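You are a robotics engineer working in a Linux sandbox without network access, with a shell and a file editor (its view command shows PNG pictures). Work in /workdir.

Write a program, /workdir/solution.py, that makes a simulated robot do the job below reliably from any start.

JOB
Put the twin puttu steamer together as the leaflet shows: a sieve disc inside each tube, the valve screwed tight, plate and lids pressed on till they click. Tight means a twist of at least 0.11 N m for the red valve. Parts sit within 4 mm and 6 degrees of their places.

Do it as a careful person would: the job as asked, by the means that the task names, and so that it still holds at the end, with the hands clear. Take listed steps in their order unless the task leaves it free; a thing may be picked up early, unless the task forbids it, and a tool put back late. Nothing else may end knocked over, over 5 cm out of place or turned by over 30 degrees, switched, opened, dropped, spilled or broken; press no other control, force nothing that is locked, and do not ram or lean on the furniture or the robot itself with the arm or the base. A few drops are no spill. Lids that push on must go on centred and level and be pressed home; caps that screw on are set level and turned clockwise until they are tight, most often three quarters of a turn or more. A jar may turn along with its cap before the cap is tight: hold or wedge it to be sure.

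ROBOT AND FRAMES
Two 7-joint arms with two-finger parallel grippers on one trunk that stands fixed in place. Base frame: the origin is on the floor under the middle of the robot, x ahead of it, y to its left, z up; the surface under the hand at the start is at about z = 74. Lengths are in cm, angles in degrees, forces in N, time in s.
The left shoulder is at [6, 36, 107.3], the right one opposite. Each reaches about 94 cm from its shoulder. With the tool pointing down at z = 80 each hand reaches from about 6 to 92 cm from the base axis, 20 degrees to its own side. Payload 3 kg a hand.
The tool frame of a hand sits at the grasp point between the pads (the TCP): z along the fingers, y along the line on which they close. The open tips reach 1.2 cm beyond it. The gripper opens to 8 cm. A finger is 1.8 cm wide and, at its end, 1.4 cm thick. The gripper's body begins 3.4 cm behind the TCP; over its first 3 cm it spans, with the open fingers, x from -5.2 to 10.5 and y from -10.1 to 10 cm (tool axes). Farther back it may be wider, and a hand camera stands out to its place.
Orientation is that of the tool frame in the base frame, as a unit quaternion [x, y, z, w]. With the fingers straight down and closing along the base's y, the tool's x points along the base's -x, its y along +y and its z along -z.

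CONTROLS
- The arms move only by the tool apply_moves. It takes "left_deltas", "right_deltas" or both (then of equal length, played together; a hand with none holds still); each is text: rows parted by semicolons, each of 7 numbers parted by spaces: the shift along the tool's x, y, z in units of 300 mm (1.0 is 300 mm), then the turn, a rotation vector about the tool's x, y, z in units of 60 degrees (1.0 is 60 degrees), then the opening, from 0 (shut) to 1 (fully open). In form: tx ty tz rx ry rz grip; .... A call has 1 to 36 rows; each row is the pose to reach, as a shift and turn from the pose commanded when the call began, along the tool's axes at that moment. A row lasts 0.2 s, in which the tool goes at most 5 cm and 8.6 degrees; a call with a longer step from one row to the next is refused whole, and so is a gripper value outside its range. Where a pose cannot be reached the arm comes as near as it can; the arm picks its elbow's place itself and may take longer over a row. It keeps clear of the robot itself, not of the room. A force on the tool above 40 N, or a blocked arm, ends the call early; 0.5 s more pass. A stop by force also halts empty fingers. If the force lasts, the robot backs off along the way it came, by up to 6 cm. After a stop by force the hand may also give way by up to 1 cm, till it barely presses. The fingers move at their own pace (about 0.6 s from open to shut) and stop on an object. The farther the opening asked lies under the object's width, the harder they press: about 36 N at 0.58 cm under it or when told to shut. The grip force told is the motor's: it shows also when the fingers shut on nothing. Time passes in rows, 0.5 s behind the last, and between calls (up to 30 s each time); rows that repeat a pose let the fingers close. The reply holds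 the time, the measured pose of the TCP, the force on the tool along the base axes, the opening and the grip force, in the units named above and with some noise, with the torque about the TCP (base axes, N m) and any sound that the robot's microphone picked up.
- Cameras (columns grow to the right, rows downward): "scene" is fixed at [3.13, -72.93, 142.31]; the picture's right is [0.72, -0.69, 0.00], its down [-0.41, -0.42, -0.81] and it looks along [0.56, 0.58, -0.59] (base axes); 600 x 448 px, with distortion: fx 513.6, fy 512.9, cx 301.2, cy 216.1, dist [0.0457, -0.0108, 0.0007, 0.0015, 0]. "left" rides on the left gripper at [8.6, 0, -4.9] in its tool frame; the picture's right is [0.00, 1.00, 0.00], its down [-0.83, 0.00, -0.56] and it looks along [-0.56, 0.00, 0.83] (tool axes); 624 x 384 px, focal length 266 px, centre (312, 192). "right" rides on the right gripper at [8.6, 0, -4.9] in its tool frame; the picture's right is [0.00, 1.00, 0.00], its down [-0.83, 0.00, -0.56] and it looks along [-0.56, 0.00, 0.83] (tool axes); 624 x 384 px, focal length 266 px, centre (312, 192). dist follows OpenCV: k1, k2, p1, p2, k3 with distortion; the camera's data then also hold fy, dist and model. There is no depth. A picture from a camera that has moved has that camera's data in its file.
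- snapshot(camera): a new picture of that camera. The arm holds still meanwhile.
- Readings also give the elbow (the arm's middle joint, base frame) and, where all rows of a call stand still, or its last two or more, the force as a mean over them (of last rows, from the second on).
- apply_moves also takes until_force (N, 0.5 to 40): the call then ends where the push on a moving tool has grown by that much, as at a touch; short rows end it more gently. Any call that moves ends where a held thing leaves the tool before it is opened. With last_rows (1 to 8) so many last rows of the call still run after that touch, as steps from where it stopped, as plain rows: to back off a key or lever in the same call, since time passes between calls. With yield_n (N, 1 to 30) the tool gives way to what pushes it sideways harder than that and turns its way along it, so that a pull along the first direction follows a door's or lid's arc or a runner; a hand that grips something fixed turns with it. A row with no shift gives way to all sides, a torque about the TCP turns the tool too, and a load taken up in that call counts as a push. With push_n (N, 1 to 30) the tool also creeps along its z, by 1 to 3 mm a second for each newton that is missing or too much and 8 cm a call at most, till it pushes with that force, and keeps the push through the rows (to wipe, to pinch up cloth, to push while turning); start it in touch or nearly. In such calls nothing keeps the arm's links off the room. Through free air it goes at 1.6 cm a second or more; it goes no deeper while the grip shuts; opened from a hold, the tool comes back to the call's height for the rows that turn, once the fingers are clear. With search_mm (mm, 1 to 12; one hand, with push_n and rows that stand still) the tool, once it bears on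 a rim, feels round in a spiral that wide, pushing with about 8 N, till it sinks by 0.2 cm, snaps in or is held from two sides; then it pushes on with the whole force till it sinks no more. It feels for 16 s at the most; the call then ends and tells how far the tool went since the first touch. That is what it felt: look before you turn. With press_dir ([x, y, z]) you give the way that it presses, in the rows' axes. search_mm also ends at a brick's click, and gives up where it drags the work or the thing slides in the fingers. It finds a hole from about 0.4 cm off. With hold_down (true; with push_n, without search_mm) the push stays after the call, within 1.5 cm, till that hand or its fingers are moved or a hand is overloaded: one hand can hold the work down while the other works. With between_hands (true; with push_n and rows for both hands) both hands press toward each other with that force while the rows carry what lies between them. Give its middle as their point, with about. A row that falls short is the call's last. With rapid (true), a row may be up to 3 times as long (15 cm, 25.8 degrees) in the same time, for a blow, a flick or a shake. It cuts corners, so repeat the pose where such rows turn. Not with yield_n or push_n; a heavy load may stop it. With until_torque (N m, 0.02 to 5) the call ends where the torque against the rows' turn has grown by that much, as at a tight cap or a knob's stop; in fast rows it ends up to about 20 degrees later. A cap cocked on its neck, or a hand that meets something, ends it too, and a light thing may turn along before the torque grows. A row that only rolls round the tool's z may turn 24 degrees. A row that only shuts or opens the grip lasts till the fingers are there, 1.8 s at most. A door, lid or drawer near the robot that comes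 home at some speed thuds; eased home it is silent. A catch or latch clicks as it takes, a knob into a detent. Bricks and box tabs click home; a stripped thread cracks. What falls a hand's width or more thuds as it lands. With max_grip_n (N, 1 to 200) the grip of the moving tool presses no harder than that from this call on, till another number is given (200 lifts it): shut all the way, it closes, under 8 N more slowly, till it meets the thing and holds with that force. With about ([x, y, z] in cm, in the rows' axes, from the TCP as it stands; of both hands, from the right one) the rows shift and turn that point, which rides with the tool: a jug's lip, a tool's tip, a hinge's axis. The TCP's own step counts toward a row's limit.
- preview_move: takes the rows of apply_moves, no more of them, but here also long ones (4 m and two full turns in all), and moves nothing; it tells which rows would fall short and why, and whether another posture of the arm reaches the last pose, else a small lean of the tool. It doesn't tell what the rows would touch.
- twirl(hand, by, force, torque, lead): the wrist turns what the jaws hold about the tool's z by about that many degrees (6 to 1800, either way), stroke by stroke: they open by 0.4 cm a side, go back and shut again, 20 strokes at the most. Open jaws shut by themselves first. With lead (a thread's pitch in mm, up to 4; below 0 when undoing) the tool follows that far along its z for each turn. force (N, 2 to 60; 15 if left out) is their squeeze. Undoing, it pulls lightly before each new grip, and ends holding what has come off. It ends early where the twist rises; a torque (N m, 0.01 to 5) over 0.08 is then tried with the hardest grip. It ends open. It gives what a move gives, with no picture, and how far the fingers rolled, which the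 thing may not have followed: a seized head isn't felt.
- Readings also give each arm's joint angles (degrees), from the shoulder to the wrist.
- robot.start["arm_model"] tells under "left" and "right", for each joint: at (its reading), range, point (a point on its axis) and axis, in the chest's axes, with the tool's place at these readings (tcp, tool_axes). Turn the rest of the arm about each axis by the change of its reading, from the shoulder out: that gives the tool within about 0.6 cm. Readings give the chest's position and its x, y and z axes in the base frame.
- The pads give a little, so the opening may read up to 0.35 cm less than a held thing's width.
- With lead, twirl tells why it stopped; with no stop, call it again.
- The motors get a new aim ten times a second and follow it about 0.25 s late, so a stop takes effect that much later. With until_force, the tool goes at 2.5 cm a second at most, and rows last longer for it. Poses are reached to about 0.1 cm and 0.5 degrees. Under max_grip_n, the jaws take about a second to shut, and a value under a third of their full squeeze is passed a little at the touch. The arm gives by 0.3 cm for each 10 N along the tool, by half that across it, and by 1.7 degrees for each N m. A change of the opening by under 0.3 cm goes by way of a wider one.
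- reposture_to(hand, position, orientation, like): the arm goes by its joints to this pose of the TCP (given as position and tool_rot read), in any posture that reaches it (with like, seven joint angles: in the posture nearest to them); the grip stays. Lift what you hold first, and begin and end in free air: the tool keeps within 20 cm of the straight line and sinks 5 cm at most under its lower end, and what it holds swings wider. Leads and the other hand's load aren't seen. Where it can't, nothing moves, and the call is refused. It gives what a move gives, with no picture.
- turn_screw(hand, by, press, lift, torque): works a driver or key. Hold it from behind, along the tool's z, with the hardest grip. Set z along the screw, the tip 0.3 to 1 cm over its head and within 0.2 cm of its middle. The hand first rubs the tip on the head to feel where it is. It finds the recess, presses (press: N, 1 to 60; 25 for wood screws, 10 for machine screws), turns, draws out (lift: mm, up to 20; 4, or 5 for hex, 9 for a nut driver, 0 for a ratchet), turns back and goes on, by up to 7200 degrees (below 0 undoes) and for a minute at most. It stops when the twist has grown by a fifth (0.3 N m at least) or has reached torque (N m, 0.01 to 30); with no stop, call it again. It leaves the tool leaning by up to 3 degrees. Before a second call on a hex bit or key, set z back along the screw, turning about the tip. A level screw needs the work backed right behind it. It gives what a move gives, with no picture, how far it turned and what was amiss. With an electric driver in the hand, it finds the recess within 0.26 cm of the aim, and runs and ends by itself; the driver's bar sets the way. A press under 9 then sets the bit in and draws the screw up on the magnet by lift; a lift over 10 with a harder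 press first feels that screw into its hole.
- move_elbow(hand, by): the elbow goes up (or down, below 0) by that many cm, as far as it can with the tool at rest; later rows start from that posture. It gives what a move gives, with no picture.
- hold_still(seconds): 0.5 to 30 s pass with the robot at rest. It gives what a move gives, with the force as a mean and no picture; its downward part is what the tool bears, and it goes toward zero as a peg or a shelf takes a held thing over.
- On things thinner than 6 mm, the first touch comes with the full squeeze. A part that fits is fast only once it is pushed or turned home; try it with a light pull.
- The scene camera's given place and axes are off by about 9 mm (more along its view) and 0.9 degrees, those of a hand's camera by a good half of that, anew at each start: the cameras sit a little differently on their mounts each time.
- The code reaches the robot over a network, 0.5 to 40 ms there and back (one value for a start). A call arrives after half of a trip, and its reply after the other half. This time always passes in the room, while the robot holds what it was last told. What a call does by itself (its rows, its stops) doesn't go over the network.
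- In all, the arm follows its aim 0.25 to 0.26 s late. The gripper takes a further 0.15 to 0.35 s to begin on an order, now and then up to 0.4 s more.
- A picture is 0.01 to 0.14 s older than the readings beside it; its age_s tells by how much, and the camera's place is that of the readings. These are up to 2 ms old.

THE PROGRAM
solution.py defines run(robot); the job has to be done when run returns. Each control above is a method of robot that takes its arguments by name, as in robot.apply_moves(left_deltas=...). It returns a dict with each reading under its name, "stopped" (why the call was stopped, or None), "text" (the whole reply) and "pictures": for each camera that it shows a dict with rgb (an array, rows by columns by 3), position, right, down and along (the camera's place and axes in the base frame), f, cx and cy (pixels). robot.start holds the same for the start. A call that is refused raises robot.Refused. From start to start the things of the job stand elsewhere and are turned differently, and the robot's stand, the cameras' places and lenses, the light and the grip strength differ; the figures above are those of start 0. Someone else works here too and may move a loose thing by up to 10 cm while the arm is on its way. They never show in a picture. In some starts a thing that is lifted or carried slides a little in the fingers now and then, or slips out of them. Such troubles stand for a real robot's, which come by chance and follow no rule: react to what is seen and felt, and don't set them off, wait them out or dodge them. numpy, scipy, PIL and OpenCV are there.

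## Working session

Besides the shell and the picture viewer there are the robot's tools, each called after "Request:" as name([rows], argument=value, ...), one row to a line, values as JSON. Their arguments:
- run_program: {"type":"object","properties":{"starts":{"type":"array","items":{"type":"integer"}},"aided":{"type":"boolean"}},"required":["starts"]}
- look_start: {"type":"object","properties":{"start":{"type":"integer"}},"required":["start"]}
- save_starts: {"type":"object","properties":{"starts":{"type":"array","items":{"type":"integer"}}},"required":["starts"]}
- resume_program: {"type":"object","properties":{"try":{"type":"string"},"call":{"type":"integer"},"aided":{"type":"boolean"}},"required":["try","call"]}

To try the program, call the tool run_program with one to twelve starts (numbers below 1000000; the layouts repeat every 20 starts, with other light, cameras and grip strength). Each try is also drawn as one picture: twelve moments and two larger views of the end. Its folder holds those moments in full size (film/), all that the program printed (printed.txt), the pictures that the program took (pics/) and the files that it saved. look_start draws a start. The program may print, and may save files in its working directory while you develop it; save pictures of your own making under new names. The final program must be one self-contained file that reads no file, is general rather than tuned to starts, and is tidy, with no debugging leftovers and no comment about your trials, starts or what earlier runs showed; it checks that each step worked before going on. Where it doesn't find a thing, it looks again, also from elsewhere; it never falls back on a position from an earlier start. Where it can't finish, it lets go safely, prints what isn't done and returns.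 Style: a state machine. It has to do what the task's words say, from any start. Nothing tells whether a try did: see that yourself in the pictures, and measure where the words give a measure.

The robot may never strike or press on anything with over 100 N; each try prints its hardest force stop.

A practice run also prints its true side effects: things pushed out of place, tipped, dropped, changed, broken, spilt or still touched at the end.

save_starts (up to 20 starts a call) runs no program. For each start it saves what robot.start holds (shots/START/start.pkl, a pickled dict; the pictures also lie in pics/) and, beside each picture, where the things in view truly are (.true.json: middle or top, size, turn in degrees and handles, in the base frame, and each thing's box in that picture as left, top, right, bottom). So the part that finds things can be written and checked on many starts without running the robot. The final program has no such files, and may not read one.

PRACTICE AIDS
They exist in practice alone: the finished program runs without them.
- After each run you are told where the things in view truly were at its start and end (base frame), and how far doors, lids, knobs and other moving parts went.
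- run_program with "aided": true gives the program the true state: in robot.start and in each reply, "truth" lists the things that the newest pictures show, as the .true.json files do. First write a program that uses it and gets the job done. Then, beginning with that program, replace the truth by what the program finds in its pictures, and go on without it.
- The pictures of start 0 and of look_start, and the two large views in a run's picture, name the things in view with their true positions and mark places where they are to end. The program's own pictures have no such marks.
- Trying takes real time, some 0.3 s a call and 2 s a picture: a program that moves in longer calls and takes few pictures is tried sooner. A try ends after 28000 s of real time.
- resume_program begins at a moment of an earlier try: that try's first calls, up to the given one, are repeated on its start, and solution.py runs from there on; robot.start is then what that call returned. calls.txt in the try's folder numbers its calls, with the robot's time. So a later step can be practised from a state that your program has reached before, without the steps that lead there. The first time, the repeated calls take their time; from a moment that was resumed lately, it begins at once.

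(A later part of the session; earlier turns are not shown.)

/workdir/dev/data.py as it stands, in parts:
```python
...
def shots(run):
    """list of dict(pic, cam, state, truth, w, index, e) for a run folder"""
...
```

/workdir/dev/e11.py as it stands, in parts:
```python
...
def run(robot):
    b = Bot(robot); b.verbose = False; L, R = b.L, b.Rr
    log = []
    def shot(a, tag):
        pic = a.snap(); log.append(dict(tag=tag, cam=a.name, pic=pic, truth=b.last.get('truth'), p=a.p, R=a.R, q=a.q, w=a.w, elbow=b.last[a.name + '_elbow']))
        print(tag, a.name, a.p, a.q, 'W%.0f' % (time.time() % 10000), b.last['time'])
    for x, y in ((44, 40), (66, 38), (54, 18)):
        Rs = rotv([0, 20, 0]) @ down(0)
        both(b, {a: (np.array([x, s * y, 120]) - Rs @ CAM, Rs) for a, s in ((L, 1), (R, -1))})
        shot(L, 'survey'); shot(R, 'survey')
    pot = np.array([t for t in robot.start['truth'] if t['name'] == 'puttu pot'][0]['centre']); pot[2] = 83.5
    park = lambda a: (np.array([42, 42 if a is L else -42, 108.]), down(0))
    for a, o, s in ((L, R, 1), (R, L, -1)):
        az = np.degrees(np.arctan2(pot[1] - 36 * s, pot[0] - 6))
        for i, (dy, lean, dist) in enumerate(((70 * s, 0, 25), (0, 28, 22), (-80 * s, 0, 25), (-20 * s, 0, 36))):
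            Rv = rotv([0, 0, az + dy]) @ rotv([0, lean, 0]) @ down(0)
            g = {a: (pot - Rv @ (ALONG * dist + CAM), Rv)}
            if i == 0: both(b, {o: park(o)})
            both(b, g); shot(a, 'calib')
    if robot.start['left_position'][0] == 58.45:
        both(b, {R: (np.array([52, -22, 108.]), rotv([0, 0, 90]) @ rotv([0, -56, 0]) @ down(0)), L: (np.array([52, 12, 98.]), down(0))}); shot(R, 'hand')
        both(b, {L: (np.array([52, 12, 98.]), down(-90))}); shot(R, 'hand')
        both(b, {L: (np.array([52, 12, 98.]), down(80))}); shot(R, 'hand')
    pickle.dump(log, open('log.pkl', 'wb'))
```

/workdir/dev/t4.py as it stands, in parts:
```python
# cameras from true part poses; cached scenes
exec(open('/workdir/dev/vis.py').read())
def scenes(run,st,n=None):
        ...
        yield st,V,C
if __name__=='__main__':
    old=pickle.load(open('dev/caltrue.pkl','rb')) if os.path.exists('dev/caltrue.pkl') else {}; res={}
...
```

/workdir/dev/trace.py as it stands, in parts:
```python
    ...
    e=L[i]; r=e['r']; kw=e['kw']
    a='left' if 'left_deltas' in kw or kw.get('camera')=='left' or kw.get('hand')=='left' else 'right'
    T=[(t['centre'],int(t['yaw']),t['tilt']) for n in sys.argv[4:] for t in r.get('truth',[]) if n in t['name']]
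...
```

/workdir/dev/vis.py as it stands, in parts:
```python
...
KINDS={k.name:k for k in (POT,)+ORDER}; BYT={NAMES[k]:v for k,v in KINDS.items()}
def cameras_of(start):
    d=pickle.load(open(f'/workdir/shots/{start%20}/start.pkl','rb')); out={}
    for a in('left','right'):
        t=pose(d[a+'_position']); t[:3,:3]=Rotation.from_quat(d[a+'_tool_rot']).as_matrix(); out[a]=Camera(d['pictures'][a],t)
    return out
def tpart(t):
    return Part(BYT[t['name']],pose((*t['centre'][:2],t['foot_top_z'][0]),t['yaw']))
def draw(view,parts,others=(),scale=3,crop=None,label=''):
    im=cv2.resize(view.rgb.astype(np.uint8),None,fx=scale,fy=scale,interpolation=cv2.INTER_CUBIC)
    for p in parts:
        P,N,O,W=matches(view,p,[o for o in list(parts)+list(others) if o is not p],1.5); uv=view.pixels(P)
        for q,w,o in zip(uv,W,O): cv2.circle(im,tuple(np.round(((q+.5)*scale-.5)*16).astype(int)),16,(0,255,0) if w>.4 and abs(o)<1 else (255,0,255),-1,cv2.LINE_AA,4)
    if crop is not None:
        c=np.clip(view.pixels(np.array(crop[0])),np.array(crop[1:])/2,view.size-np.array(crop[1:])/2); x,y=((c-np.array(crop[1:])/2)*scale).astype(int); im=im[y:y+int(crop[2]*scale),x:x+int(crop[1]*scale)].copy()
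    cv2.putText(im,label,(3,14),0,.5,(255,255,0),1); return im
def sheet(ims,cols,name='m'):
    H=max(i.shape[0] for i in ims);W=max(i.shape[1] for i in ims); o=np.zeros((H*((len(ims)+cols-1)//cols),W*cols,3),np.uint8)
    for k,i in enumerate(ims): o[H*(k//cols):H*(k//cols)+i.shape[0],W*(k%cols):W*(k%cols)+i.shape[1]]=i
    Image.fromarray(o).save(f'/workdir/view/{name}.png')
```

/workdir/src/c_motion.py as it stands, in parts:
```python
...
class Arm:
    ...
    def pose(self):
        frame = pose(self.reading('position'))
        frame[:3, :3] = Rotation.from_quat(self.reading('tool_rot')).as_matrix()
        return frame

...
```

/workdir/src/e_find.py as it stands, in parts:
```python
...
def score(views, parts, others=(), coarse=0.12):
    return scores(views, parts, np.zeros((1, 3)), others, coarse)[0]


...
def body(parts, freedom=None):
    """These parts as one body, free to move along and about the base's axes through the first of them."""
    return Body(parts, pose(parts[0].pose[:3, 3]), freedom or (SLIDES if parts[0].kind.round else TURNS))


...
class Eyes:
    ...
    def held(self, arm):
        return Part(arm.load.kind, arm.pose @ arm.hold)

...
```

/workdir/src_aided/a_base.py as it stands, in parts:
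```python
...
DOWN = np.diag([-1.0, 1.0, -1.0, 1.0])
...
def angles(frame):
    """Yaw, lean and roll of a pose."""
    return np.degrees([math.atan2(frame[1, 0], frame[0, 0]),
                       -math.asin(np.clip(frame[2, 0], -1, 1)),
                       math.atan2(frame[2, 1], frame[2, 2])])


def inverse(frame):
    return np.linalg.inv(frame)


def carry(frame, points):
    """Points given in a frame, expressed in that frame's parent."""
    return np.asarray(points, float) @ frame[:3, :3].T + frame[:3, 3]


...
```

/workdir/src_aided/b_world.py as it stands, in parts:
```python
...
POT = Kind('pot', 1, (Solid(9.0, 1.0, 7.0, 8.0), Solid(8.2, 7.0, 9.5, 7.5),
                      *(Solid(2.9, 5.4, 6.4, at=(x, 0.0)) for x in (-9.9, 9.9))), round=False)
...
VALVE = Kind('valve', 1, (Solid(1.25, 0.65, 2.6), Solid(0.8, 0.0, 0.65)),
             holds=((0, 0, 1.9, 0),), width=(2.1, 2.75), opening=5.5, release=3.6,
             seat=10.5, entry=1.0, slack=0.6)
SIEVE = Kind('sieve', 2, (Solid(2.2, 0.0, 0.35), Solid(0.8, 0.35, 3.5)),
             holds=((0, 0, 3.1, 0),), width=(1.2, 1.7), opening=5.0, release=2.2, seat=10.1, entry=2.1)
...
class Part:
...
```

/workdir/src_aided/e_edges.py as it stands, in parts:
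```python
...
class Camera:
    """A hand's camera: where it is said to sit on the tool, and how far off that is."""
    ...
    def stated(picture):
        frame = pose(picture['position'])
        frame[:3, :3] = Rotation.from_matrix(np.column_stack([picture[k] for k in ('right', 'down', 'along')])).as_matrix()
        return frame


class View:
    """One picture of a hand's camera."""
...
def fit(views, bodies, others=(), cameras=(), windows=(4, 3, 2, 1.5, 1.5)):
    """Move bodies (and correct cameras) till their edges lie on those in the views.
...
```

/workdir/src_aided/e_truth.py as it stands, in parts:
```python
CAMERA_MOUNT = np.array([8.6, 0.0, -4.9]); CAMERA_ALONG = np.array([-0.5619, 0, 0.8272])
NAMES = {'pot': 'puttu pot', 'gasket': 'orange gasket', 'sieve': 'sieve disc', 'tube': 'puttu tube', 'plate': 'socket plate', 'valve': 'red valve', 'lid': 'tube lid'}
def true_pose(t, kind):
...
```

```bash
cd /workdir; head -120 runs/017_start40/out.txt | cut -c1-190; echo; cat runs/017_start41/out.txt | cut -c1-190; echo;  head -30 runs/017_start43/out.txt | cut -c1-190
```

```text
[30 64s]    calibrated [0.81 0.82 0.82 0.78 0.76 0.81 0.8  0.76] [-0.62 -0.05 -0.73  0.12 -0.38 -0.09] [ 0.5  -0.26  0.57 -0.02 -0.12 -0.36]
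[31 70s]    locate ['pot'] 1 score 0.76 [-0. -0. -0.] turn 0.2
[31 70s]     lid 0.91 [ 52.7 -51.4] False
[31 70s]     lid 0.89 [ 49.7 -35.8] False
[31 70s]     gasket 0.83 [ 69.8 -27.9] False
[31 70s]     gasket 0.83 [ 69.8 -27.9] True
[31 70s]     plate 0.77 [61.4 20.7] False
[31 70s]     valve 0.76 [39.8 10.1] False
[31 70s]     tube 0.74 [ 50.4 -22.9] False
[31 70s]     sieve 0.73 [71.7 38.9] False
[31 70s]     sieve 0.70 [57.6 38.1] False
[31 70s]     tube 0.66 [ 67.6 -48.1] False
[31 70s] == gasket right 0 cost 0.3 [30.  0. -0.]
[33 93s]    locate ['gasket'] 1 score 0.74 [ 0.02 -0.02 -0.  ] turn 0.0
[35 95s]    locate ['gasket'] 1 score 0.75 [-0.07 -0.02  0.  ] turn 0.0
[41 101s]    locate ['gasket'] 1 score 0.65 [-0.17 -0.23 -0.  ] turn 0.0
[43 107s]       true held orange gasket [-0.03 -0.1   0.5 ] 5
[43 107s]    hold gasket score 0.49 was 0.25 [0.26 0.   0.08] turn 1.2
[43 107s]    locate ['pot'] 1 score 0.52 [ 0.02 -0.02 -0.  ] turn 0.0
[45 109s]       true held orange gasket [-0.29 -0.01  0.47] 5
[45 109s]    hold gasket score 0.43 was 0.44 [ 0.08  0.   -0.07] turn 0.5
[45 109s] seat: the gasket does not sit in the fingers as it should
[50 123s]    locate ['gasket'] 1 score 0.73 [ 0.25  0.18 -0.  ] turn 0.0
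[63 144s]    locate ['pot'] 1 score 0.76 [-0.02  0.03  0.  ] turn 0.0
[63 144s]     lid 0.92 [ 52.7 -51.4] False
[63 144s]     lid 0.88 [ 49.7 -35.7] False
[63 144s]     gasket 0.83 [ 69.8 -28. ] False
[63 144s]     gasket 0.83 [ 69.8 -28. ] True
[63 144s]     plate 0.78 [61.4 20.7] False
[63 144s]     valve 0.76 [39.7 10.1] False
[63 144s]     sieve 0.74 [71.7 38.9] False
[63 144s]     tube 0.74 [ 50.4 -22.9] False
[63 144s]     sieve 0.69 [57.6 38.1] False
[63 144s]     tube 0.65 [ 67.6 -48. ] False
[63 144s]     gasket 0.36 [ 70.5 -27.9] True
[63 144s] == gasket right 0 cost 0.3 [30. -0. -0.]
[66 168s]    locate ['gasket'] 1 score 0.72 [0.02 0.01 0.  ] turn 0.0
[68 169s]    locate ['gasket'] 1 score 0.76 [-0.05 -0.05  0.  ] turn 0.0
[74 176s]    locate ['gasket'] 1 score 0.61 [ 0.01 -0.1  -0.  ] turn 0.0
[76 182s]       true held orange gasket [-0.03  0.   -0.04] 1
[76 182s]    hold gasket score 0.81 was 0.62 [ 0.02 -0.    0.05] turn 0.3
[76 182s]    locate ['pot'] 1 score 0.53 [ 0.04 -0.03 -0.  ] turn 0.0
[78 184s]       true held orange gasket [-0.02  0.02 -0.07] 0
[78 184s]    hold gasket score 0.78 was 0.72 [ 0.03 -0.    0.03] turn 0.2
[78 184s]    locate ['pot'] 1 score 0.44 [-0.13 -0.03  0.  ] turn 0.0
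[78 184s] seat: the steamer is no longer where it was
[83 198s]    locate ['gasket'] 1 score 0.73 [ 0.03  0.01 -0.  ] turn 0.0
[96 219s]    locate ['pot'] 1 score 0.76 [-0.04  0.03 -0.  ] turn 0.0
[96 219s]     lid 0.91 [ 52.7 -51.4] False
[96 219s]     lid 0.90 [ 49.7 -35.8] False
[96 219s]     gasket 0.83 [ 69.8 -28.1] False
[96 219s]     gasket 0.83 [ 69.9 -28.1] True
[96 219s]     plate 0.78 [61.4 20.7] False
[96 219s]     valve 0.76 [39.8 10.1] False
[96 219s]     sieve 0.74 [71.7 38.9] False
[96 219s]     tube 0.74 [ 50.4 -22.9] False
[96 219s]     sieve 0.70 [57.6 38.2] False
[96 219s]     tube 0.65 [ 67.6 -48.1] False
[96 219s]     gasket 0.56 [ 70.3 -28. ] True
[96 219s] == gasket right 0 cost 0.3 [30. -0. -0.]
[99 243s]    locate ['gasket'] 1 score 0.74 [ 0.01 -0.   -0.  ] turn 0.0
[101 245s]    locate ['gasket'] 1 score 0.75 [-0.04  0.    0.  ] turn 0.0
[107 251s]    locate ['gasket'] 1 score 0.63 [ 0.02 -0.08 -0.  ] turn 0.0
[108 255s] stopped stopped in row 14 (right hand): the held thing left the tool; the commanded pose is now the measured one
[108 255s] bring: the gasket slipped out of the fingers
[121 277s]    locate ['pot'] 1 score 0.76 [-0.01  0.   -0.  ] turn 0.1
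[121 277s]     lid 0.91 [ 52.7 -51.4] False
[121 277s]     lid 0.90 [ 49.7 -35.8] False
[121 277s]     gasket 0.83 [ 68.4 -25.1] False
[121 277s]     gasket 0.81 [ 68.5 -25.2] True
[121 277s]     plate 0.78 [61.4 20.7] False
[121 277s]     valve 0.76 [39.8 10.1] False
[121 277s]     tube 0.74 [ 50.4 -22.9] False
[121 277s]     sieve 0.73 [71.7 38.9] False
[121 277s]     sieve 0.69 [57.6 38.1] False
[121 277s]     gasket 0.67 [ 68.6 -24.9] True
[121 277s]     tube 0.65 [ 67.6 -48.1] False
[121 277s] == gasket right 0 cost 0.2 [15. -0.  0.]
[124 301s]    locate ['gasket'] 1 score 0.75 [-0.01 -0.   -0.  ] turn 0.0
[126 302s]    locate ['gasket'] 1 score 0.75 [-0.05 -0.02 -0.  ] turn 0.0
[132 309s]    locate ['gasket'] 1 score 0.63 [-0.11 -0.   -0.  ] turn 0.0
[133 312s] stopped stopped in row 9 (right hand): the held thing left the tool; the commanded pose is now the measured one
[133 312s] bring: the gasket slipped out of the fingers
[146 333s]    locate ['pot'] 1 score 0.77 [-0.02 -0.   -0.  ] turn 0.0
[146 333s]     lid 0.91 [ 52.7 -51.4] False
[146 333s]     lid 0.90 [ 49.6 -35.8] False
[146 333s]     gasket 0.83 [ 68.2 -24.9] False
[146 333s]     gasket 0.82 [ 68.2 -24.9] True
[146 333s]     plate 0.78 [61.4 20.7] False
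[146 333s]     valve 0.76 [39.8 10.1] False
[146 333s]     sieve 0.74 [71.7 38.9] False
[146 333s]     tube 0.74 [ 50.4 -22.9] False
[146 333s]     sieve 0.70 [57.6 38.1] False
[146 333s]     tube 0.65 [ 67.6 -48.1] False
[146 333s] == gasket right 0 cost 0.2 [15. -0.  0.]
[149 358s]    locate ['gasket'] 1 score 0.73 [ 0.03 -0.04 -0.  ] turn 0.0
[151 360s]    locate ['gasket'] 1 score 0.76 [-0.08  0.03 -0.  ] turn 0.0
[157 367s]    locate ['gasket'] 1 score 0.67 [-0.23 -0.14 -0.  ] turn 0.0
[159 373s]       true held orange gasket [-0.03  0.    0.02] 0
[159 373s]    hold gasket score 0.80 was 0.78 [-0.04 -0.    0.06] turn 0.0
[159 373s]    locate ['pot'] 1 score 0.52 [ 0.04 -0.02 -0.  ] turn 0.0
[161 374s]       true held orange gasket [-0.06  0.04  0.01] 0
[161 374s]    hold gasket score 0.68 was 0.78 [ 0.13 -0.    0.06] turn 1.7
[161 374s]    locate ['pot'] 1 score 0.33 [-0.15  0.77 -0.  ] turn 0.0
[161 374s] seat: the steamer is no longer where it was
[166 388s]    locate ['gasket'] 1 score 0.75 [ 0.05  0.02 -0.  ] turn 0.0
[179 409s]    locate ['pot'] 1 score 0.76 [-0.04  0.03 -0.  ] turn 0.1
[179 409s]     lid 0.91 [ 52.7 -51.4] False
[179 409s]     lid 0.90 [ 49.7 -35.8] False
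[179 409s]     gasket 0.83 [ 67.9 -25. ] False
[179 409s]     plate 0.77 [61.4 20.7] False
[179 409s]     valve 0.75 [39.7 10.2] False
[179 409s]     sieve 0.74 [71.7 38.9] False
[179 409s]     tube 0.73 [ 50.4 -22.9] False
[179 409s]     sieve 0.70 [57.6 38.1] False
[179 409s]     tube 0.63 [ 67.6 -48.1] False
[179 409s] == gasket right 0 cost 0.2 [30. -0.  0.]
[182 435s]    locate ['gasket'] 1 score 0.74 [ 0.02 -0.02 -0.  ] turn 0.0
[184 437s]    locate ['gasket'] 1 score 0.79 [-0.06 -0.01  0.  ] turn 0.0
[190 443s]    locate ['gasket'] 1 score 0.61 [ 0.19  0.02 -0.  ] turn 0.0

[26 59s]    calibrated [0.73 0.77 0.73 0.72 0.77 0.71] [-1.03 -0.01  0.52  0.11  0.06  0.49] [ 0.08  0.2  -0.82  0.32  0.28 -0.07]
[27 65s]    locate ['pot'] 1 score 0.69 [-0. -0. -0.] turn 0.1
[27 65s]     lid 0.88 [ 63.6 -54.4] False
[27 65s]     gasket 0.87 [ 58.3 -33.8] False
[27 65s]     lid 0.85 [ 34.2 -26.4] False
[27 65s]     valve 0.80 [69.6  8.8] False
[27 65s]     tube 0.74 [ 43.1 -56.3] False
[27 65s]     sieve 0.73 [30.1 14. ] False
[27 65s]     plate 0.72 [38.6 -4.7] False
[27 65s]     sieve 0.70 [55.7 24.5] False
[27 65s]     tube 0.69 [ 55.3 -48.2] False
[27 65s]     sieve 0.43 [ 34.5 -26.9] True
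[27 65s] == gasket right 0 cost 0.1 [15. -0.  0.]
[29 89s]    locate ['gasket'] 1 score 0.76 [ 0.01 -0.01 -0.  ] turn 0.0
[31 91s]    locate ['gasket'] 1 score 0.78 [-0.02  0.07 -0.  ] turn 0.0
[37 98s]    locate ['gasket'] 1 score 0.70 [0.15 0.11 0.  ] turn 0.0
[39 104s]       true held orange gasket [-0.03  0.07  0.07] 1
[39 104s]    hold gasket score 0.73 was 0.59 [ 0.21  0.   -0.02] turn 1.6
[39 104s]    locate ['pot'] 1 score 0.51 [ 0.04  0.04 -0.  ] turn 0.4
[41 106s]       true held orange gasket [-0.    0.04  0.11] 1
[41 106s]    hold gasket score 0.72 was 0.58 [ 0.22 -0.   -0.02] turn 1.7
[41 106s]    locate ['pot'] 1 score 0.49 [0.63 0.03 0.  ] turn 0.1
[43 109s]    seat gasket False off [0.01 0.11 1.06] [-0.5, -0.7, 1.8]
[46 113s]    locate ['gasket'] 1 score 0.44 [-0.01  0.11  0.41] turn 2.5
[46 113s]    home gasket False [-0.  0.  0.] tilt 0.0 turn 0.0
[46 113s] NOT HOME
[46 113s] END wall 177

[23 54s] calibrate: the right hand did not arrive (out of reach)
[48 113s] calibrate: the right hand did not arrive (out of reach)
[72 164s] calibrate: the right hand did not arrive (out of reach)
[97 221s] calibrate: the right hand did not arrive (out of reach)
[121 271s] calibrate: the right hand did not arrive (out of reach)
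[145 322s] calibrate: the right hand did not arrive (out of reach)
[169 374s] calibrate: the right hand did not arrive (out of reach)
[192 430s] calibrate: the right hand did not arrive (out of reach)
[216 481s] calibrate: the right hand did not arrive (out of reach)
[240 532s] calibrate: the right hand did not arrive (out of reach)
[262 580s] calibrate: the right hand did not arrive (out of reach)
[287 636s] calibrate: the right hand did not arrive (out of reach)
[311 687s] calibrate: the right hand did not arrive (out of reach)
[335 738s] calibrate: the right hand did not arrive (out of reach)
[359 790s] calibrate: the right hand did not arrive (out of reach)
[360 794s] not done
[360 794s] END wall 858
```

```bash
cd /workdir && grep -v "False$\|True$" runs/017_start45/out.txt | cut -c1-170; grep -v "False$\|True$" runs/017_start40/out.txt | tail -75 | cut -c1-170; python3 - <<'E'
import pickle
L=pickle.load(open('/workdir/runs/017_start43/log.pkl','rb'))
for e in L[16:24]:
    r=e['r']
    if 'right_position' in r: print(r['right_position'],r['right_joint angles'],r['stopped'],len(e['kw'].get('right_deltas','').split(';')))
E
```

```text
[28 63s]    calibrated [0.73 0.81 0.74 0.75 0.82 0.82 0.73] [-0.28  0.05 -0.01  0.27  0.19 -0.44] [ 0.57 -0.05  0.66  0.06 -0.1   0.26]
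[29 68s]    locate ['pot'] 1 score 0.73 [-0.  0. -0.] turn 0.1
[29 68s] == gasket right 0 cost 0.4 [-30.  -0.   0.]
[31 92s]    locate ['gasket'] 1 score 0.76 [-0.   -0.04 -0.  ] turn 0.0
[33 94s]    locate ['gasket'] 1 score 0.76 [-0.04  0.02 -0.  ] turn 0.0
[39 101s]    locate ['gasket'] 1 score 0.62 [ 0.03 -0.2   0.  ] turn 0.0
[41 106s]       true held orange gasket [-0.02 -0.06  0.21] 2
[41 106s]    hold gasket score 0.67 was 0.58 [ 0.16 -0.   -0.03] turn 1.1
[41 106s]    locate ['pot'] 1 score 0.70 [ 0.03 -0.03 -0.  ] turn 0.4
[43 108s]       true held orange gasket [-0.05  0.02  0.2 ] 2
[43 108s]    hold gasket score 0.59 was 0.55 [ 0.35 -0.   -0.05] turn 2.7
[43 108s]    locate ['pot'] 1 score 0.50 [-0.03  0.03 -0.  ] turn 0.3
[45 111s]    seat gasket False off [ 0.01 -0.06  0.95] [0.3, 0.3, -0.1]
[48 114s]    locate ['gasket'] 1 score 0.85 [ 0.05 -0.01 -0.04] turn 0.3
[48 114s]    home gasket True [ 0.05 -0.01 -0.04] tilt 0.3 turn 0.3
[48 114s]    locate ['gasket'] 1 score 0.85 [ 0.04 -0.04 -0.  ] turn 0.0
[48 114s] == plate right 1 cost 5.3 [93. -0. -0.]
[50 122s]    locate ['plate'] 1 score 0.73 [-0.06 -0.02  0.  ] turn 0.2
[52 124s]    locate ['plate'] 1 score 0.60 [ 0.   -0.02  0.  ] turn 0.0
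[58 130s]    locate ['plate'] 1 score 0.67 [-0.03  0.04 -0.  ] turn 0.1
[60 136s]       true held socket plate [0.38 0.09 0.59] 10
[60 136s]    hold plate score 0.49 was 0.12 [0.67 0.   0.6 ] turn 9.5
[60 136s]    locate ['pot', 'gasket'] 2 score 0.75 [-0.08 -0.01 -0.  ] turn 0.8
[62 138s]       true held socket plate [0.11 0.03 0.23] 3
[62 138s]    hold plate score 0.49 was 0.22 [ 0.22 -0.    0.22] turn 3.9
[62 138s]    locate ['pot', 'gasket'] 2 score 0.77 [ 0.  0. -0.] turn 0.6
[64 143s]    seat plate True off [-0.02 -0.07  0.45] [0.8, 0.1, -2.2]
[65 150s] heard snap
[65 150s]    press 22.0 ['snap'] [ 0.01 -0.1   0.02]
[68 153s]    locate ['plate'] 1 score 0.72 [ 0.03 -0.07 -0.02] turn 0.3
[68 153s]    home plate True [ 0.03 -0.07 -0.02] tilt 0.3 turn 0.3
[68 153s]    locate ['plate'] 1 score 0.69 [ 0.03 -0.07 -0.  ] turn 0.1
[68 153s] == valve left 0 cost 0.1 [-15.  -0.  -0.]
[72 168s]    locate ['valve'] 1 score 0.70 [-0.    0.08  0.  ] turn 0.0
[74 170s]    locate ['valve'] 1 score 0.68 [-0.04  0.02  0.  ] turn 0.0
[80 176s]    locate ['valve'] 1 score 0.46 [ 0.05  0.09 -0.  ] turn 0.0
[82 184s]       true held red valve [ 0.01 -0.15 -0.05] 0
[82 184s]    hold valve score 0.50 was 0.51 [-0.08  0.    0.02] turn 0.5
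[82 184s]    locate ['pot', 'gasket'] 3 score 0.72 [ 0.09 -0.06  0.  ] turn 0.1
[84 186s]       true held red valve [ 0.07 -0.14 -0.05] 0
[84 186s]    hold valve score 0.63 was 0.61 [ 0.01  0.   -0.04] turn 0.0
[84 186s]    locate ['pot', 'gasket'] 3 score 0.59 [-0.01 -0.02 -0.  ] turn 0.3
[86 190s]    seat valve True off [-0.03 -0.06  0.74] [-0.5, 1.2, 0.2]
[88 191s]       true held red valve [ 0.03 -0.06  0.  ] 0
[88 191s]    hold valve score 0.61 was 0.61 [-0.04  0.   -0.01] turn 0.3
[88 191s]    locate ['pot', 'gasket'] 3 score 0.59 [-0.01 -0.   -0.  ] turn 0.1
[90 194s]    seat valve True off [ 0.15 -0.06  0.8 ] [0.4, -0.3, -0.7]
[92 196s]       true held red valve [ 0.04 -0.16 -0.03] 0
[92 196s]    hold valve score 0.60 was 0.60 [-0.07  0.   -0.01] turn 0.4
[92 196s]    locate ['pot', 'gasket'] 3 score 0.59 [ 0.  0. -0.] turn 0.0
[94 199s]    seat valve True off [0.01 0.08 0.74] [-0.3, 0.3, 0.4]
[96 201s]       true held red valve [ 0.02 -0.19 -0.07] 0
[96 201s]    hold valve score 0.63 was 0.63 [ 0.05  0.   -0.04] turn 0.1
[96 201s]    locate ['pot', 'gasket'] 3 score 0.60 [-0.01  0.   -0.  ] turn 0.1
[98 205s]    seat valve True off [-0.12  0.01  0.02] [-0.8, 0.0, -2.3]
[101 209s]    locate ['valve'] 1 score 0.73 [-0.15 -0.04 -0.01] turn 0.9
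[101 209s]    home valve True [-0.15 -0.04 -0.01] tilt 0.9 turn 0.9
[101 209s]    locate ['valve'] 1 score 0.73 [-0.13 -0.04 -0.  ] turn 0.0
[103 214s]    locate ['pot', 'gasket'] 4 score 0.55 [-0.14 -0.09  0.  ] turn 0.1
[110 229s]    locate ['pot', 'gasket'] 4 score 0.72 [-0.02  0.05 -0.  ] turn 0.2
[113 233s]    locate ['pot', 'gasket'] 4 score 0.59 [-0.02 -0.01 -0.  ] turn 0.4
[118 243s]    stroke 0 turned 240 z 86.32 w 2.41 False [-0.15, 0.1, -0.03] [0.1, -0.6, -0.4]
[126 258s]    stroke 1 turned 240 z 86.21 w 2.52 False [0.03, 0.01, 0.01] [-0.5, -0.2, -0.2]
[134 273s]    stroke 2 turned 240 z 86.25 w 2.55 False [-0.03, 0.05, -0.02] [0.7, 0.5, -0.4]
[142 288s]    stroke 3 turned 240 z 86.20 w 2.40 False [-0.01, 0.05, -0.05] [-0.7, -0.2, -0.2]
[149 301s]    rose at 106 [0.0, 0.01, -0.06] 2.56
[150 305s]    stroke 4 turned 133 z 86.15 w 2.36 True [0.0, 0.0, -0.14] [0.5, 0.0, 0.1]
[156 321s]    locate ['pot', 'gasket'] 4 score 0.77 [-0.04 -0.26 -0.  ] turn 1.3
[156 321s] == sieve left 0 cost 2.8 [-15. -12.   0.]
[158 329s]    locate ['sieve'] 1 score 0.81 [0.01 0.04 0.  ] turn 0.0
[160 330s]    locate ['sieve'] 1 score 0.79 [-0.    0.01 -0.  ] turn 0.0
[164 335s]    locate ['sieve'] 1 score 0.71 [0.07 0.1  0.  ] turn 0.0
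[166 342s]       true held sieve disc [ 0.07 -0.16 -0.09] 0
[166 342s]    hold sieve score 0.62 was 0.55 [ 0.03 -0.    0.07] turn 0.5
[166 342s]    locate ['pot', 'gasket'] 4 score 0.70 [ 0.06  0.   -0.  ] turn 0.0
[168 344s]       true held sieve disc [ 0.03 -0.13 -0.08] 0
[168 344s]    hold sieve score 0.47 was 0.46 [0.07 0.   0.  ] turn 0.1
[168 344s]    locate ['pot', 'gasket'] 4 score 0.63 [ 0.04  0.03 -0.  ] turn 0.2
[170 351s]    seat sieve True off [-0.03  0.02  0.05] [0.0, 0.2, -0.1]
[173 355s]    locate ['sieve'] 1 score 0.37 [-0.13  0.05  0.04] turn 0.3
[173 355s]    home sieve False [-0.  0.  0.] tilt 0.0 turn 0.0
[173 355s] NOT HOME
[173 355s] END wall 520
[389 892s]    locate ['pot', 'gasket'] 2 score 0.86 [-0.03 -0.01  0.  ] turn 0.0
[389 892s] == plate left 0 cost 5.3 [-63.   0.   0.]
[392 914s]    locate ['plate'] 1 score 0.77 [-0.    0.03 -0.  ] turn 0.0
[394 916s]    locate ['plate'] 1 score 0.67 [-0.01  0.02 -0.  ] turn 0.2
[400 923s]    locate ['plate'] 1 score 0.68 [ 0.05  0.   -0.  ] turn 0.1
[402 929s]       true held socket plate [ 0.   -0.04 -0.01] 0
[402 929s]    hold plate score 0.68 was 0.49 [ 0.12 -0.    0.06] turn 0.7
[402 929s]    locate ['pot', 'gasket'] 2 score 0.83 [-0.05 -0.01  0.  ] turn 0.2
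[404 931s]       true held socket plate [-0.1  -0.07  0.01] 0
[404 931s]    hold plate score 0.70 was 0.71 [ 0. -0. -0.] turn 0.0
[404 931s]    locate ['pot', 'gasket'] 2 score 0.74 [0.01 0.   0.  ] turn 0.1
[406 936s]    seat plate True off [-0.05 -0.    0.15] [0.1, 0.1, 0.4]
[407 942s] heard snap
[407 942s]    press 22.0 ['snap'] [ 0.07 -0.06  0.01]
[410 945s]    locate ['plate'] 1 score 0.72 [ 0.14 -0.11 -0.03] turn 0.4
[410 945s]    home plate True [ 0.14 -0.11 -0.03] tilt 0.3 turn 0.4
[410 945s]    locate ['plate'] 1 score 0.70 [ 0.14 -0.12 -0.  ] turn 0.2
[410 945s] == valve left 0 cost 0.2 [-30.  -0.   0.]
[412 949s]    locate ['valve'] 1 score 0.68 [-0.02 -0.    0.  ] turn 0.0
[414 951s]    locate ['valve'] 1 score 0.61 [-0.07  0.   -0.  ] turn 0.0
[420 958s]    locate ['valve'] 1 score 0.57 [ 0.02  0.01 -0.  ] turn 0.0
[422 964s]       true held red valve [-0.07  0.03  0.03] 0
[422 964s]    hold valve score 0.55 was 0.55 [ 0.07  0.   -0.04] turn 0.6
[422 964s]    locate ['pot', 'gasket'] 3 score 0.68 [0.04 0.03 0.  ] turn 0.1
[424 965s]       true held red valve [-0.06  0.04 -0.01] 0
[424 965s]    hold valve score 0.60 was 0.58 [-0.01 -0.   -0.01] turn 0.5
[424 965s]    locate ['pot', 'gasket'] 3 score 0.52 [ 0.   -0.03 -0.  ] turn 0.0
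[426 970s]    seat valve True off [0.02 0.01 0.03] [0.4, 0.0, 0.0]
[429 974s]    locate ['valve'] 1 score 0.71 [-0.   -0.07 -0.04] turn 2.2
[429 974s]    home valve True [-0.   -0.07 -0.04] tilt 2.2 turn 2.2
[429 974s]    locate ['valve'] 1 score 0.69 [ 0.04 -0.04 -0.  ] turn 0.0
[431 977s]    locate ['pot', 'gasket'] 4 score 0.54 [-0.17  0.31  0.  ] turn 2.4
[438 993s]    locate ['pot', 'gasket'] 4 score 0.66 [ 0.24 -0.24 -0.  ] turn 2.4
[441 997s]    locate ['pot', 'gasket'] 4 score 0.47 [-0.05  0.01 -0.  ] turn 0.7
[445 1006s]    stroke 0 turned 240 z 86.34 w 2.41 False [-0.05, 0.07, -0.01] [0.1, 0.2, 0.8]
[452 1020s]    stroke 1 turned 240 z 86.24 w 2.53 False [0.02, -0.02, -0.02] [-0.4, -0.2, -0.2]
[460 1034s]    stroke 2 turned 240 z 86.22 w 2.55 False [0.01, 0.0, 0.01] [-0.8, -0.3, -0.4]
[466 1047s]    stroke 3 turned 240 z 86.15 w 2.40 False [0.04, -0.04, -0.05] [0.8, 0.6, 0.3]
[473 1059s]    rose at 106 [0.03, 0.04, -0.13] 2.47
[474 1064s]    stroke 4 turned 126 z 86.06 w 2.39 True [0.0, 0.0, -0.08] [0.0, 0.8, 0.0]
[480 1079s]    locate ['pot', 'gasket'] 4 score 0.64 [0.25 0.02 0.  ] turn 2.5
[480 1079s] == sieve left 0 cost 0.1 [-0.  0. -0.]
[482 1084s]    locate ['sieve'] 1 score 0.76 [-0.07  0.05 -0.  ] turn 0.0
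[484 1086s]    locate ['sieve'] 1 score 0.80 [-0.03 -0.02 -0.  ] turn 0.0
[490 1093s]    locate ['sieve'] 1 score 0.78 [-0.02  0.09 -0.  ] turn 0.0
[492 1101s]       true held sieve disc [-0.14 -0.01 -0.04] 1
[492 1101s]    hold sieve score 0.45 was 0.43 [-0.16 -0.    0.06] turn 1.1
[492 1101s]    locate ['pot', 'gasket'] 4 score 0.70 [-0.06 -0.05 -0.  ] turn 0.1
[494 1103s]       true held sieve disc [-0.06 -0.05 -0.08] 1
[494 1103s]    hold sieve score 0.28 was 0.26 [-0.15  0.    0.07] turn 0.7
[494 1103s] seat: the sieve does not sit in the fingers as it should
[499 1118s]    locate ['sieve'] 1 score 0.76 [ 0.08 -0.03 -0.  ] turn 0.0
[512 1139s]    locate ['pot', 'gasket'] 4 score 0.70 [ 0.02 -0.01  0.  ] turn 0.5
[512 1139s] == sieve left 1 cost 0.1 [-0.  0.  0.]
[515 1157s]    locate ['sieve'] 1 score 0.76 [-0.09  0.04 -0.  ] turn 0.0
[517 1159s]    locate ['sieve'] 1 score 0.80 [-0.04 -0.02 -0.  ] turn 0.0
[523 1166s]    locate ['sieve'] 1 score 0.79 [ 0.01  0.03 -0.  ] turn 0.0
[525 1174s]       true held sieve disc [-0.03 -0.09 -0.01] 0
[525 1174s]    hold sieve score 0.48 was 0.48 [-0.11 -0.    0.09] turn 0.6
[525 1174s]    locate ['pot', 'gasket'] 4 score 0.65 [ 0.  0. -0.] turn 0.6
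[527 1176s]       true held sieve disc [-0.06  0.03 -0.06] 0
[527 1176s]    hold sieve score 0.36 was 0.30 [-0.08  0.    0.09] turn 0.6
[527 1176s] seat: the sieve does not sit in the fingers as it should
[532 1192s]    locate ['sieve'] 1 score 0.75 [-0.01  0.08 -0.  ] turn 0.0
[545 1212s]    locate ['pot', 'gasket'] 4 score 0.71 [-0.01 -0.01  0.  ] turn 0.6
[545 1212s] == sieve left 1 cost 0.1 [0. 0. 0.]
[548 1230s]    locate ['sieve'] 1 score 0.74 [-0.09  0.03 -0.  ] turn 0.0
[550 1232s]    locate ['sieve'] 1 score 0.79 [-0.05  0.02 -0.  ] turn 0.0
[556 1239s]    locate ['sieve'] 1 score 0.80 [ 0.02  0.04 -0.  ] turn 0.0
[558 1247s]       true held sieve disc [-0.08 -0.08 -0.07] 1
[558 1247s]    hold sieve score 0.45 was 0.44 [-0.09 -0.    0.06] turn 0.0
[558 1247s] bring: the sieve does not sit in the fingers as it should
[563 1262s]    locate ['sieve'] 1 score 0.75 [ 0.02 -0.03 -0.  ] turn 0.0
[564 1266s] not done
[564 1266s] END wall 1719
[41.85, -46.11, 106.01] [7.6, -32.9, -21.9, 150.2, -13.5, 61.4, -4.6] None 1
[41.88, -46.11, 105.99] [7.6, -32.8, -21.9, 150.2, -13.5, 61.3, -4.6] None 1
[65.02, 15.56, 99.57] [-121.5, -58.7, 140.8, 46.7, 33.2, 82.6, 63.2] None 23
[64.87, 15.38, 106.2] [-129.7, -63.4, 142.4, 24.6, 33.3, 96.1, 68.5] None 20
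[42.22, -45.99, 105.58] [-132.9, 53.0, 125.4, 147.1, -42.1, 75.2, 19.3] None 20
```

```bash
cd /workdir && cat > dev/rep.py <<'E'
exec(open('/workdir/dev/vis.py').read())
def replay(run):
    st=int(run.split('start')[1]); S=shots(run); out=[]; C=cameras_of(st); last={k:v for k,v in S[-1]['e']['mounts'].items()}
    for k in C: C[k].error=last[k]
    for s in S:
        e=s['e']; v=View(s['pic'],C[s['cam']],s['w']); v.s=s; v.index=s['index']; v.state=s['state']
        v.world=[]
        for n,p,slot in e['world']: q=Part(KINDS[n],p.copy()); q.slot=slot; v.world.append(q)
        n,h=e['arms'][s['cam']]; v.held=n and Part(KINDS[n],v.tool@h); v.hold=h
        v.steamer=[p for p in v.world if p.slot is not None or p.kind is POT]
        v.true=[t for t in s['truth'] or [] if t['name'] in BYT]; out.append(v)
    return out
def truth_of(v,part):
    c=carry(part.pose,(0,0,part.kind.height/2)); T=[t for t in v.true if BYT[t['name']] is part.kind]
    return min(T,key=lambda t:np.linalg.norm(t['centre']-c)) if T else None
if __name__=='__main__':
    ims=[]; R={}
    for a in sys.argv[1:]:
        run,i=a.split(':'); R[run]=R.get(run) or replay(run); v=[v for v in R[run] if v.index==int(i)][0]
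        ims.append(draw(v,v.steamer+([v.held] if v.held else [p for p in v.world if p not in v.steamer]),scale=1.5 if len(sys.argv)<6 else 1,label=a+' '+v.state))
    sheet(ims,2 if len(sys.argv)<6 else 3)
E
python3 dev/rep.py 017_start41:41 017_start41:46 017_start45:80 017_start45:84 017_start40:494 017_start45:173 017_start40:431 017_start45:62 017_start40:161
python3 - <<'E'
__name__='x'; exec(open('/workdir/dev/rep.py').read())
L=pickle.load(open('/workdir/runs/017_start40/log.pkl','rb'))
for e in L[423:427]: print(e['name'],e['r'].get('left_position'),e['r'].get('stopped'),e['kw'].get('left_deltas','')[-60:],e['r'].get('left_contact_force'))
for run in ('017_start40','017_start45'):
  for v in replay(run):
    if v.held and v.held.kind in(VALVE,SIEVE):
        t=truth_of(v,v.held); print(run,v.index,v.s['cam'],t['name'],'true',carry(inverse(v.tool),t['centre']).round(2),'est',carry(v.hold,(0,0,v.held.kind.height/2)).round(2))
E
```

```text
snapshot None None  None
apply_moves [57.52, -9.45, 87.81] None ; -0.00070 -0.00059 0.01800 0.00604 -0.00421 0.00378 0.00000 [0.6, 0.6, -0.1]
apply_moves [57.53, -9.39, 86.42] stopped in row 16 (left hand): the force on the tool changed by as much as was asked; the commanded pose now lies on the row's line, as far along as the tool got 0; 0.00154 0.00129 0.06065 -0.00528 0.00311 -0.00651 0.00000 [0.4, 0.0, 0.0]
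apply_moves [57.53, -9.39, 86.41] None ; -0.00000 0.00000 0.00000 0.00000 -0.00000 -0.00000 0.45000 [0.8, 0.2, -0.1]
017_start40 422 left red valve true [-0.03  0.04  0.58] est [-0.02  0.02  0.59]
017_start40 424 left red valve true [-0.01  0.1   0.55] est [-0.02  0.02  0.59]
017_start40 492 left sieve disc true [-0.06  0.07  1.26] est [0.03 0.04 1.35]
017_start40 494 left sieve disc true [0.02 0.02 1.22] est [0.03 0.04 1.35]
017_start40 525 left sieve disc true [-0.07 -0.02  1.28] est [-0.07  0.03  1.31]
017_start40 527 left sieve disc true [-0.12  0.07  1.19] est [-0.07  0.03  1.31]
017_start40 558 left sieve disc true [-0.16  0.01  1.32] est [-0.09  0.06  1.39]
017_start45 82 left red valve true [-0.1  -0.15  0.53] est [-0.04  0.12  0.58]
017_start45 84 left red valve true [-0.05 -0.1   0.56] est [-0.04  0.12  0.58]
017_start45 88 left red valve true [-0.08 -0.03  0.6 ] est [-0.04  0.12  0.58]
017_start45 92 left red valve true [-0.08 -0.14  0.58] est [-0.04  0.12  0.58]
017_start45 96 left red valve true [-0.1  -0.14  0.52] est [-0.04  0.12  0.58]
017_start45 166 left sieve disc true [ 0.25 -0.11  1.37] est [0.3  0.14 1.46]
017_start45 168 left sieve disc true [ 0.23 -0.1   1.39] est [0.3  0.14 1.46]
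```

View /workdir/view/m.png

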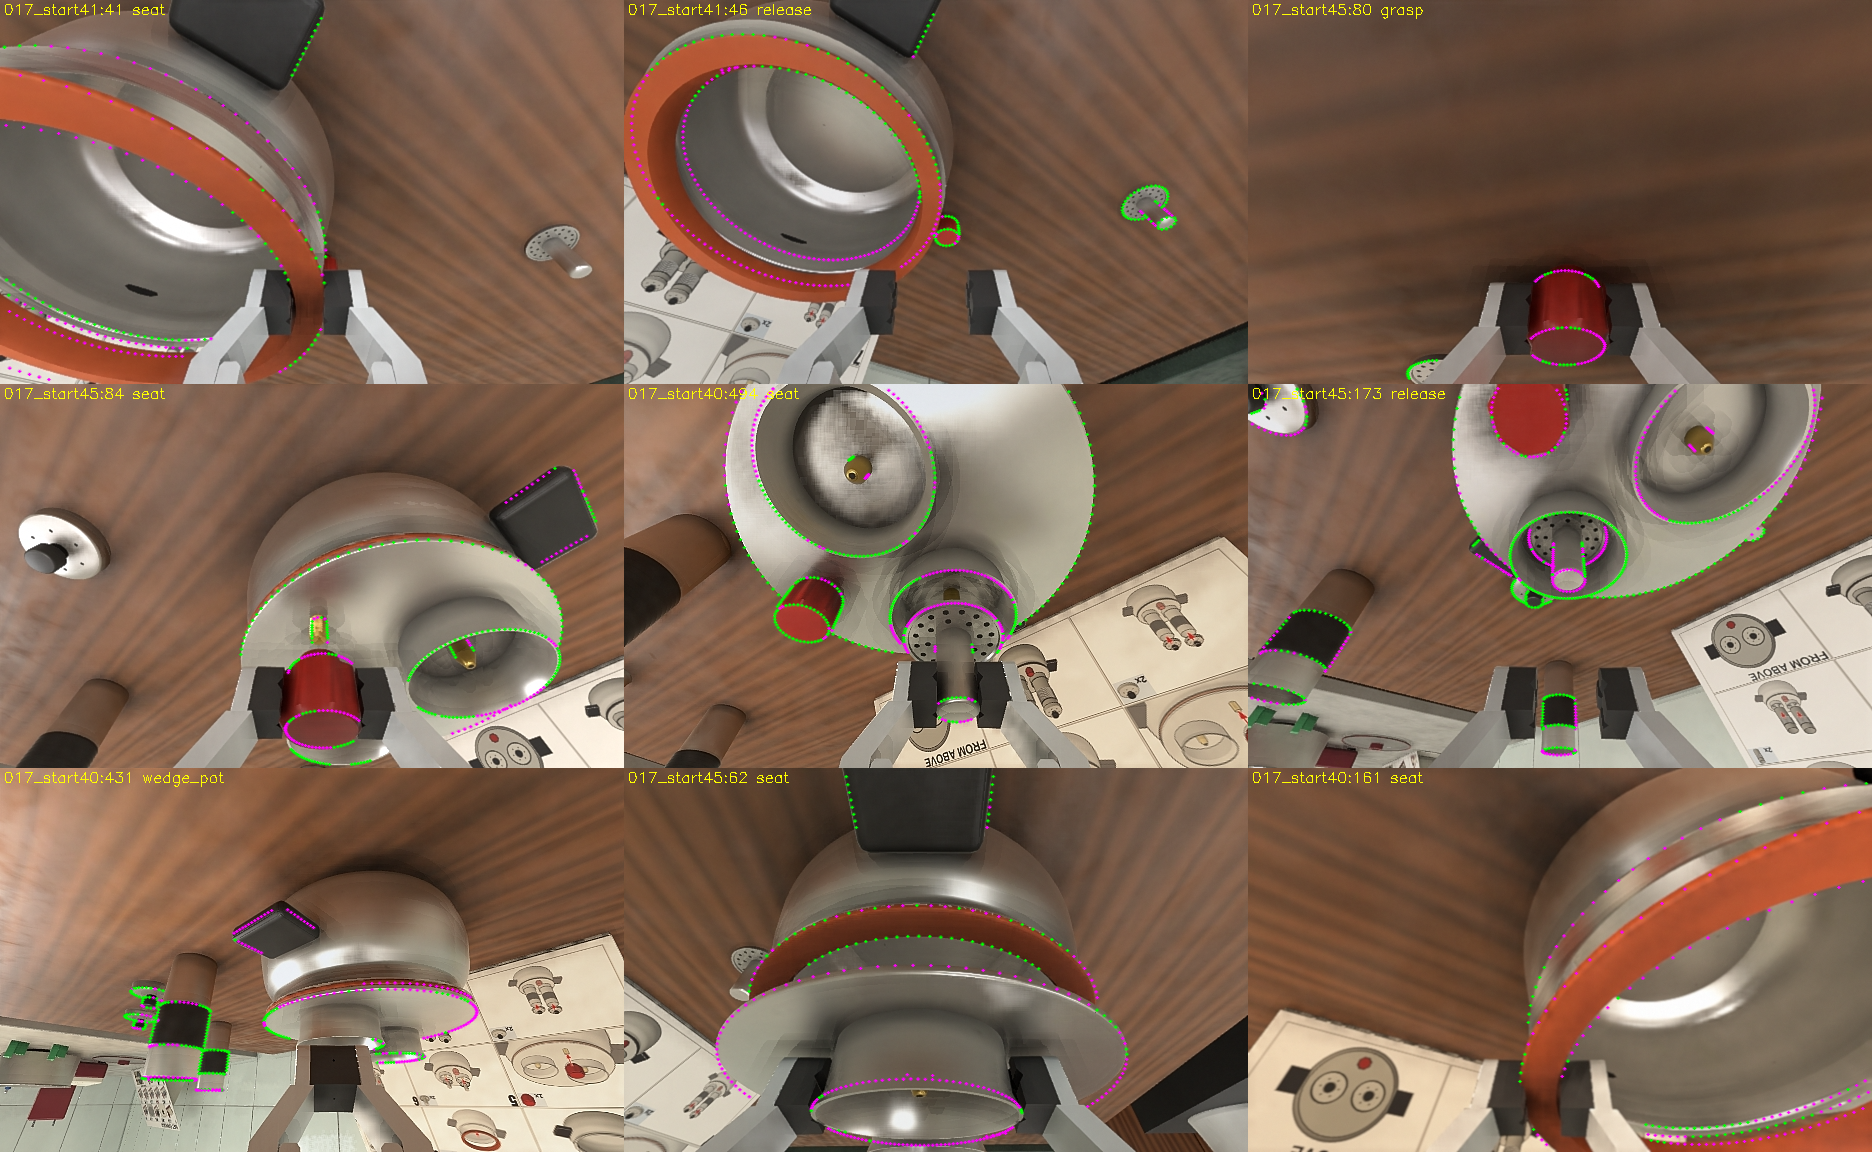

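```bash
cd /workdir && cat > dev/t11.py <<'E'
__name__='x'; exec(open('/workdir/dev/rep.py').read())
import io,contextlib
for run in sys.argv[1:]:
    V=replay(run); print(run)
    for v in V:
        if v.state=='calibrate' or v.state=='survey' and v.index<14:
            t=[t for t in v.true if t['name']=='puttu pot']
            if not t: continue
            p=tpart(t[0]); b=p.pose; fit([v],[body([p],(3,3,3,0,0,20))],windows=(3,2,1.5,1.5))
            print(v.index,v.s['cam'],np.round(angles(v.tool@DOWN)),np.round(p.pose[:3,3]-b[:3,3],2),'%.2f'%score([v],[p]))
for run in glob.glob('runs/016_start*')+glob.glob('runs/017_start*'):
    st=int(run.split('start')[1]); C=cameras_of(st); L=pickle.load(open(run+'/log.pkl','rb')); ys={'left':[],'right':[]}
    for e in L:
        if e['name']=='snapshot':
            c=e['kw']['camera']; n,h=e['arms'][c]
            if n and n not in('gasket','plate'):
                tool=Camera.stated(e['cam'])@inverse(C[c].mount); k=KINDS[n]
                t=min((t for t in e['r']['truth'] if t['name']==NAMES[n]),key=lambda t:np.linalg.norm(t['centre']-tool[:3,3]),default=None)
                if t and t['tilt']<1 and np.linalg.norm(t['centre']-tool[:3,3])<7: ys[c].append(carry(inverse(tool),t['centre'])[1])
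    print(run,*[(k,len(y),'%.2f +- %.2f'%(np.mean(y),np.std(y))) for k,y in ys.items() if y])
E
python3 dev/t11.py 017_start45 017_start40
```

```text
017_start45
2 left [ 0. 20.  0.] [-0.9   1.83  1.44] 0.44
4 left [ 0. 20. -0.] [ 0.02 -0.29 -0.05] 0.40
6 left [ 0. 20. -0.] [0.04 0.18 0.16] 0.66
8 right [ 0. 20.  0.] [ 0.01 -0.05  0.08] 0.68
10 right [-0. 20.  0.] [ 0.09 -0.08  0.08] 0.74
12 right [ 0. 20.  0.] [0.02 0.01 0.03] 0.82
15 left [28.  0.  0.] [ 0.12  0.09 -0.03] 0.76
17 left [-121.    0.    0.] [ 0.05  0.03 -0.02] 0.81
19 left [-61.   0.   0.] [0.04 0.04 0.01] 0.74
22 right [-48.  -0.   0.] [ 0.08 -0.04 -0.02] 0.75
24 right [22. 28.  0.] [0.05 0.   0.01] 0.82
26 right [102.   0.   0.] [ 0.03 -0.01  0.  ] 0.81
28 right [42. -1. -0.] [ 0.06 -0.   -0.01] 0.73
017_start40
2 left [-0. 20. -0.] [-0.09  0.16  0.1 ] 0.65
4 left [ 0. 20.  0.] [-0.03  0.01 -0.06] 0.70
6 left [ 0. 20.  0.] [-0.02  0.02  0.01] 0.78
8 right [ 0. 20. -0.] [-0.07 -0.05  0.02] 0.66
10 right [-0. 20. -0.] [ 0.01 -0.03 -0.02] 0.66
12 right [ 0. 20.  0.] [-0.06 -0.04  0.08] 0.79
15 left [34.  0. -0.] [-0.06  0.01 -0.05] 0.81
17 left [-36.  28.   0.] [-0.01 -0.03 -0.01] 0.83
19 left [-116.   -0.    0.] [-0.01 -0.03  0.  ] 0.80
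21 left [-56.   0.  -0.] [-0.07  0.   -0.01] 0.78
24 right [-37.  -0.   0.] [-0.04  0.07 -0.02] 0.78
26 right [33. 28. -0.] [-0.03  0.03  0.03] 0.80
28 right [113.  -0.  -0.] [-0.01  0.03  0.03] 0.80
30 right [53. -0.  0.] [-0.03  0.03  0.06] 0.76
runs/016_start27
runs/016_start22 ('left', 12, '-0.06 +- 0.04') ('right', 11, '0.03 +- 0.04')
runs/016_start33 ('left', 4, '0.01 +- 0.02')
runs/016_start37
runs/016_start25
runs/016_start20 ('left', 8, '-0.05 +- 0.04') ('right', 16, '0.01 +- 0.04')
runs/016_start29 ('left', 21, '-0.05 +- 0.03') ('right', 10, '-0.02 +- 0.04')
runs/016_start39 ('left', 18, '0.04 +- 0.02') ('right', 5, '-0.02 +- 0.03')
runs/016_start21 ('left', 4, '-0.14 +- 0.04')
runs/016_start23
runs/017_start43
runs/017_start41
runs/017_start45 ('left', 7, '-0.11 +- 0.04')
runs/017_start40 ('left', 4, '0.05 +- 0.04')
```

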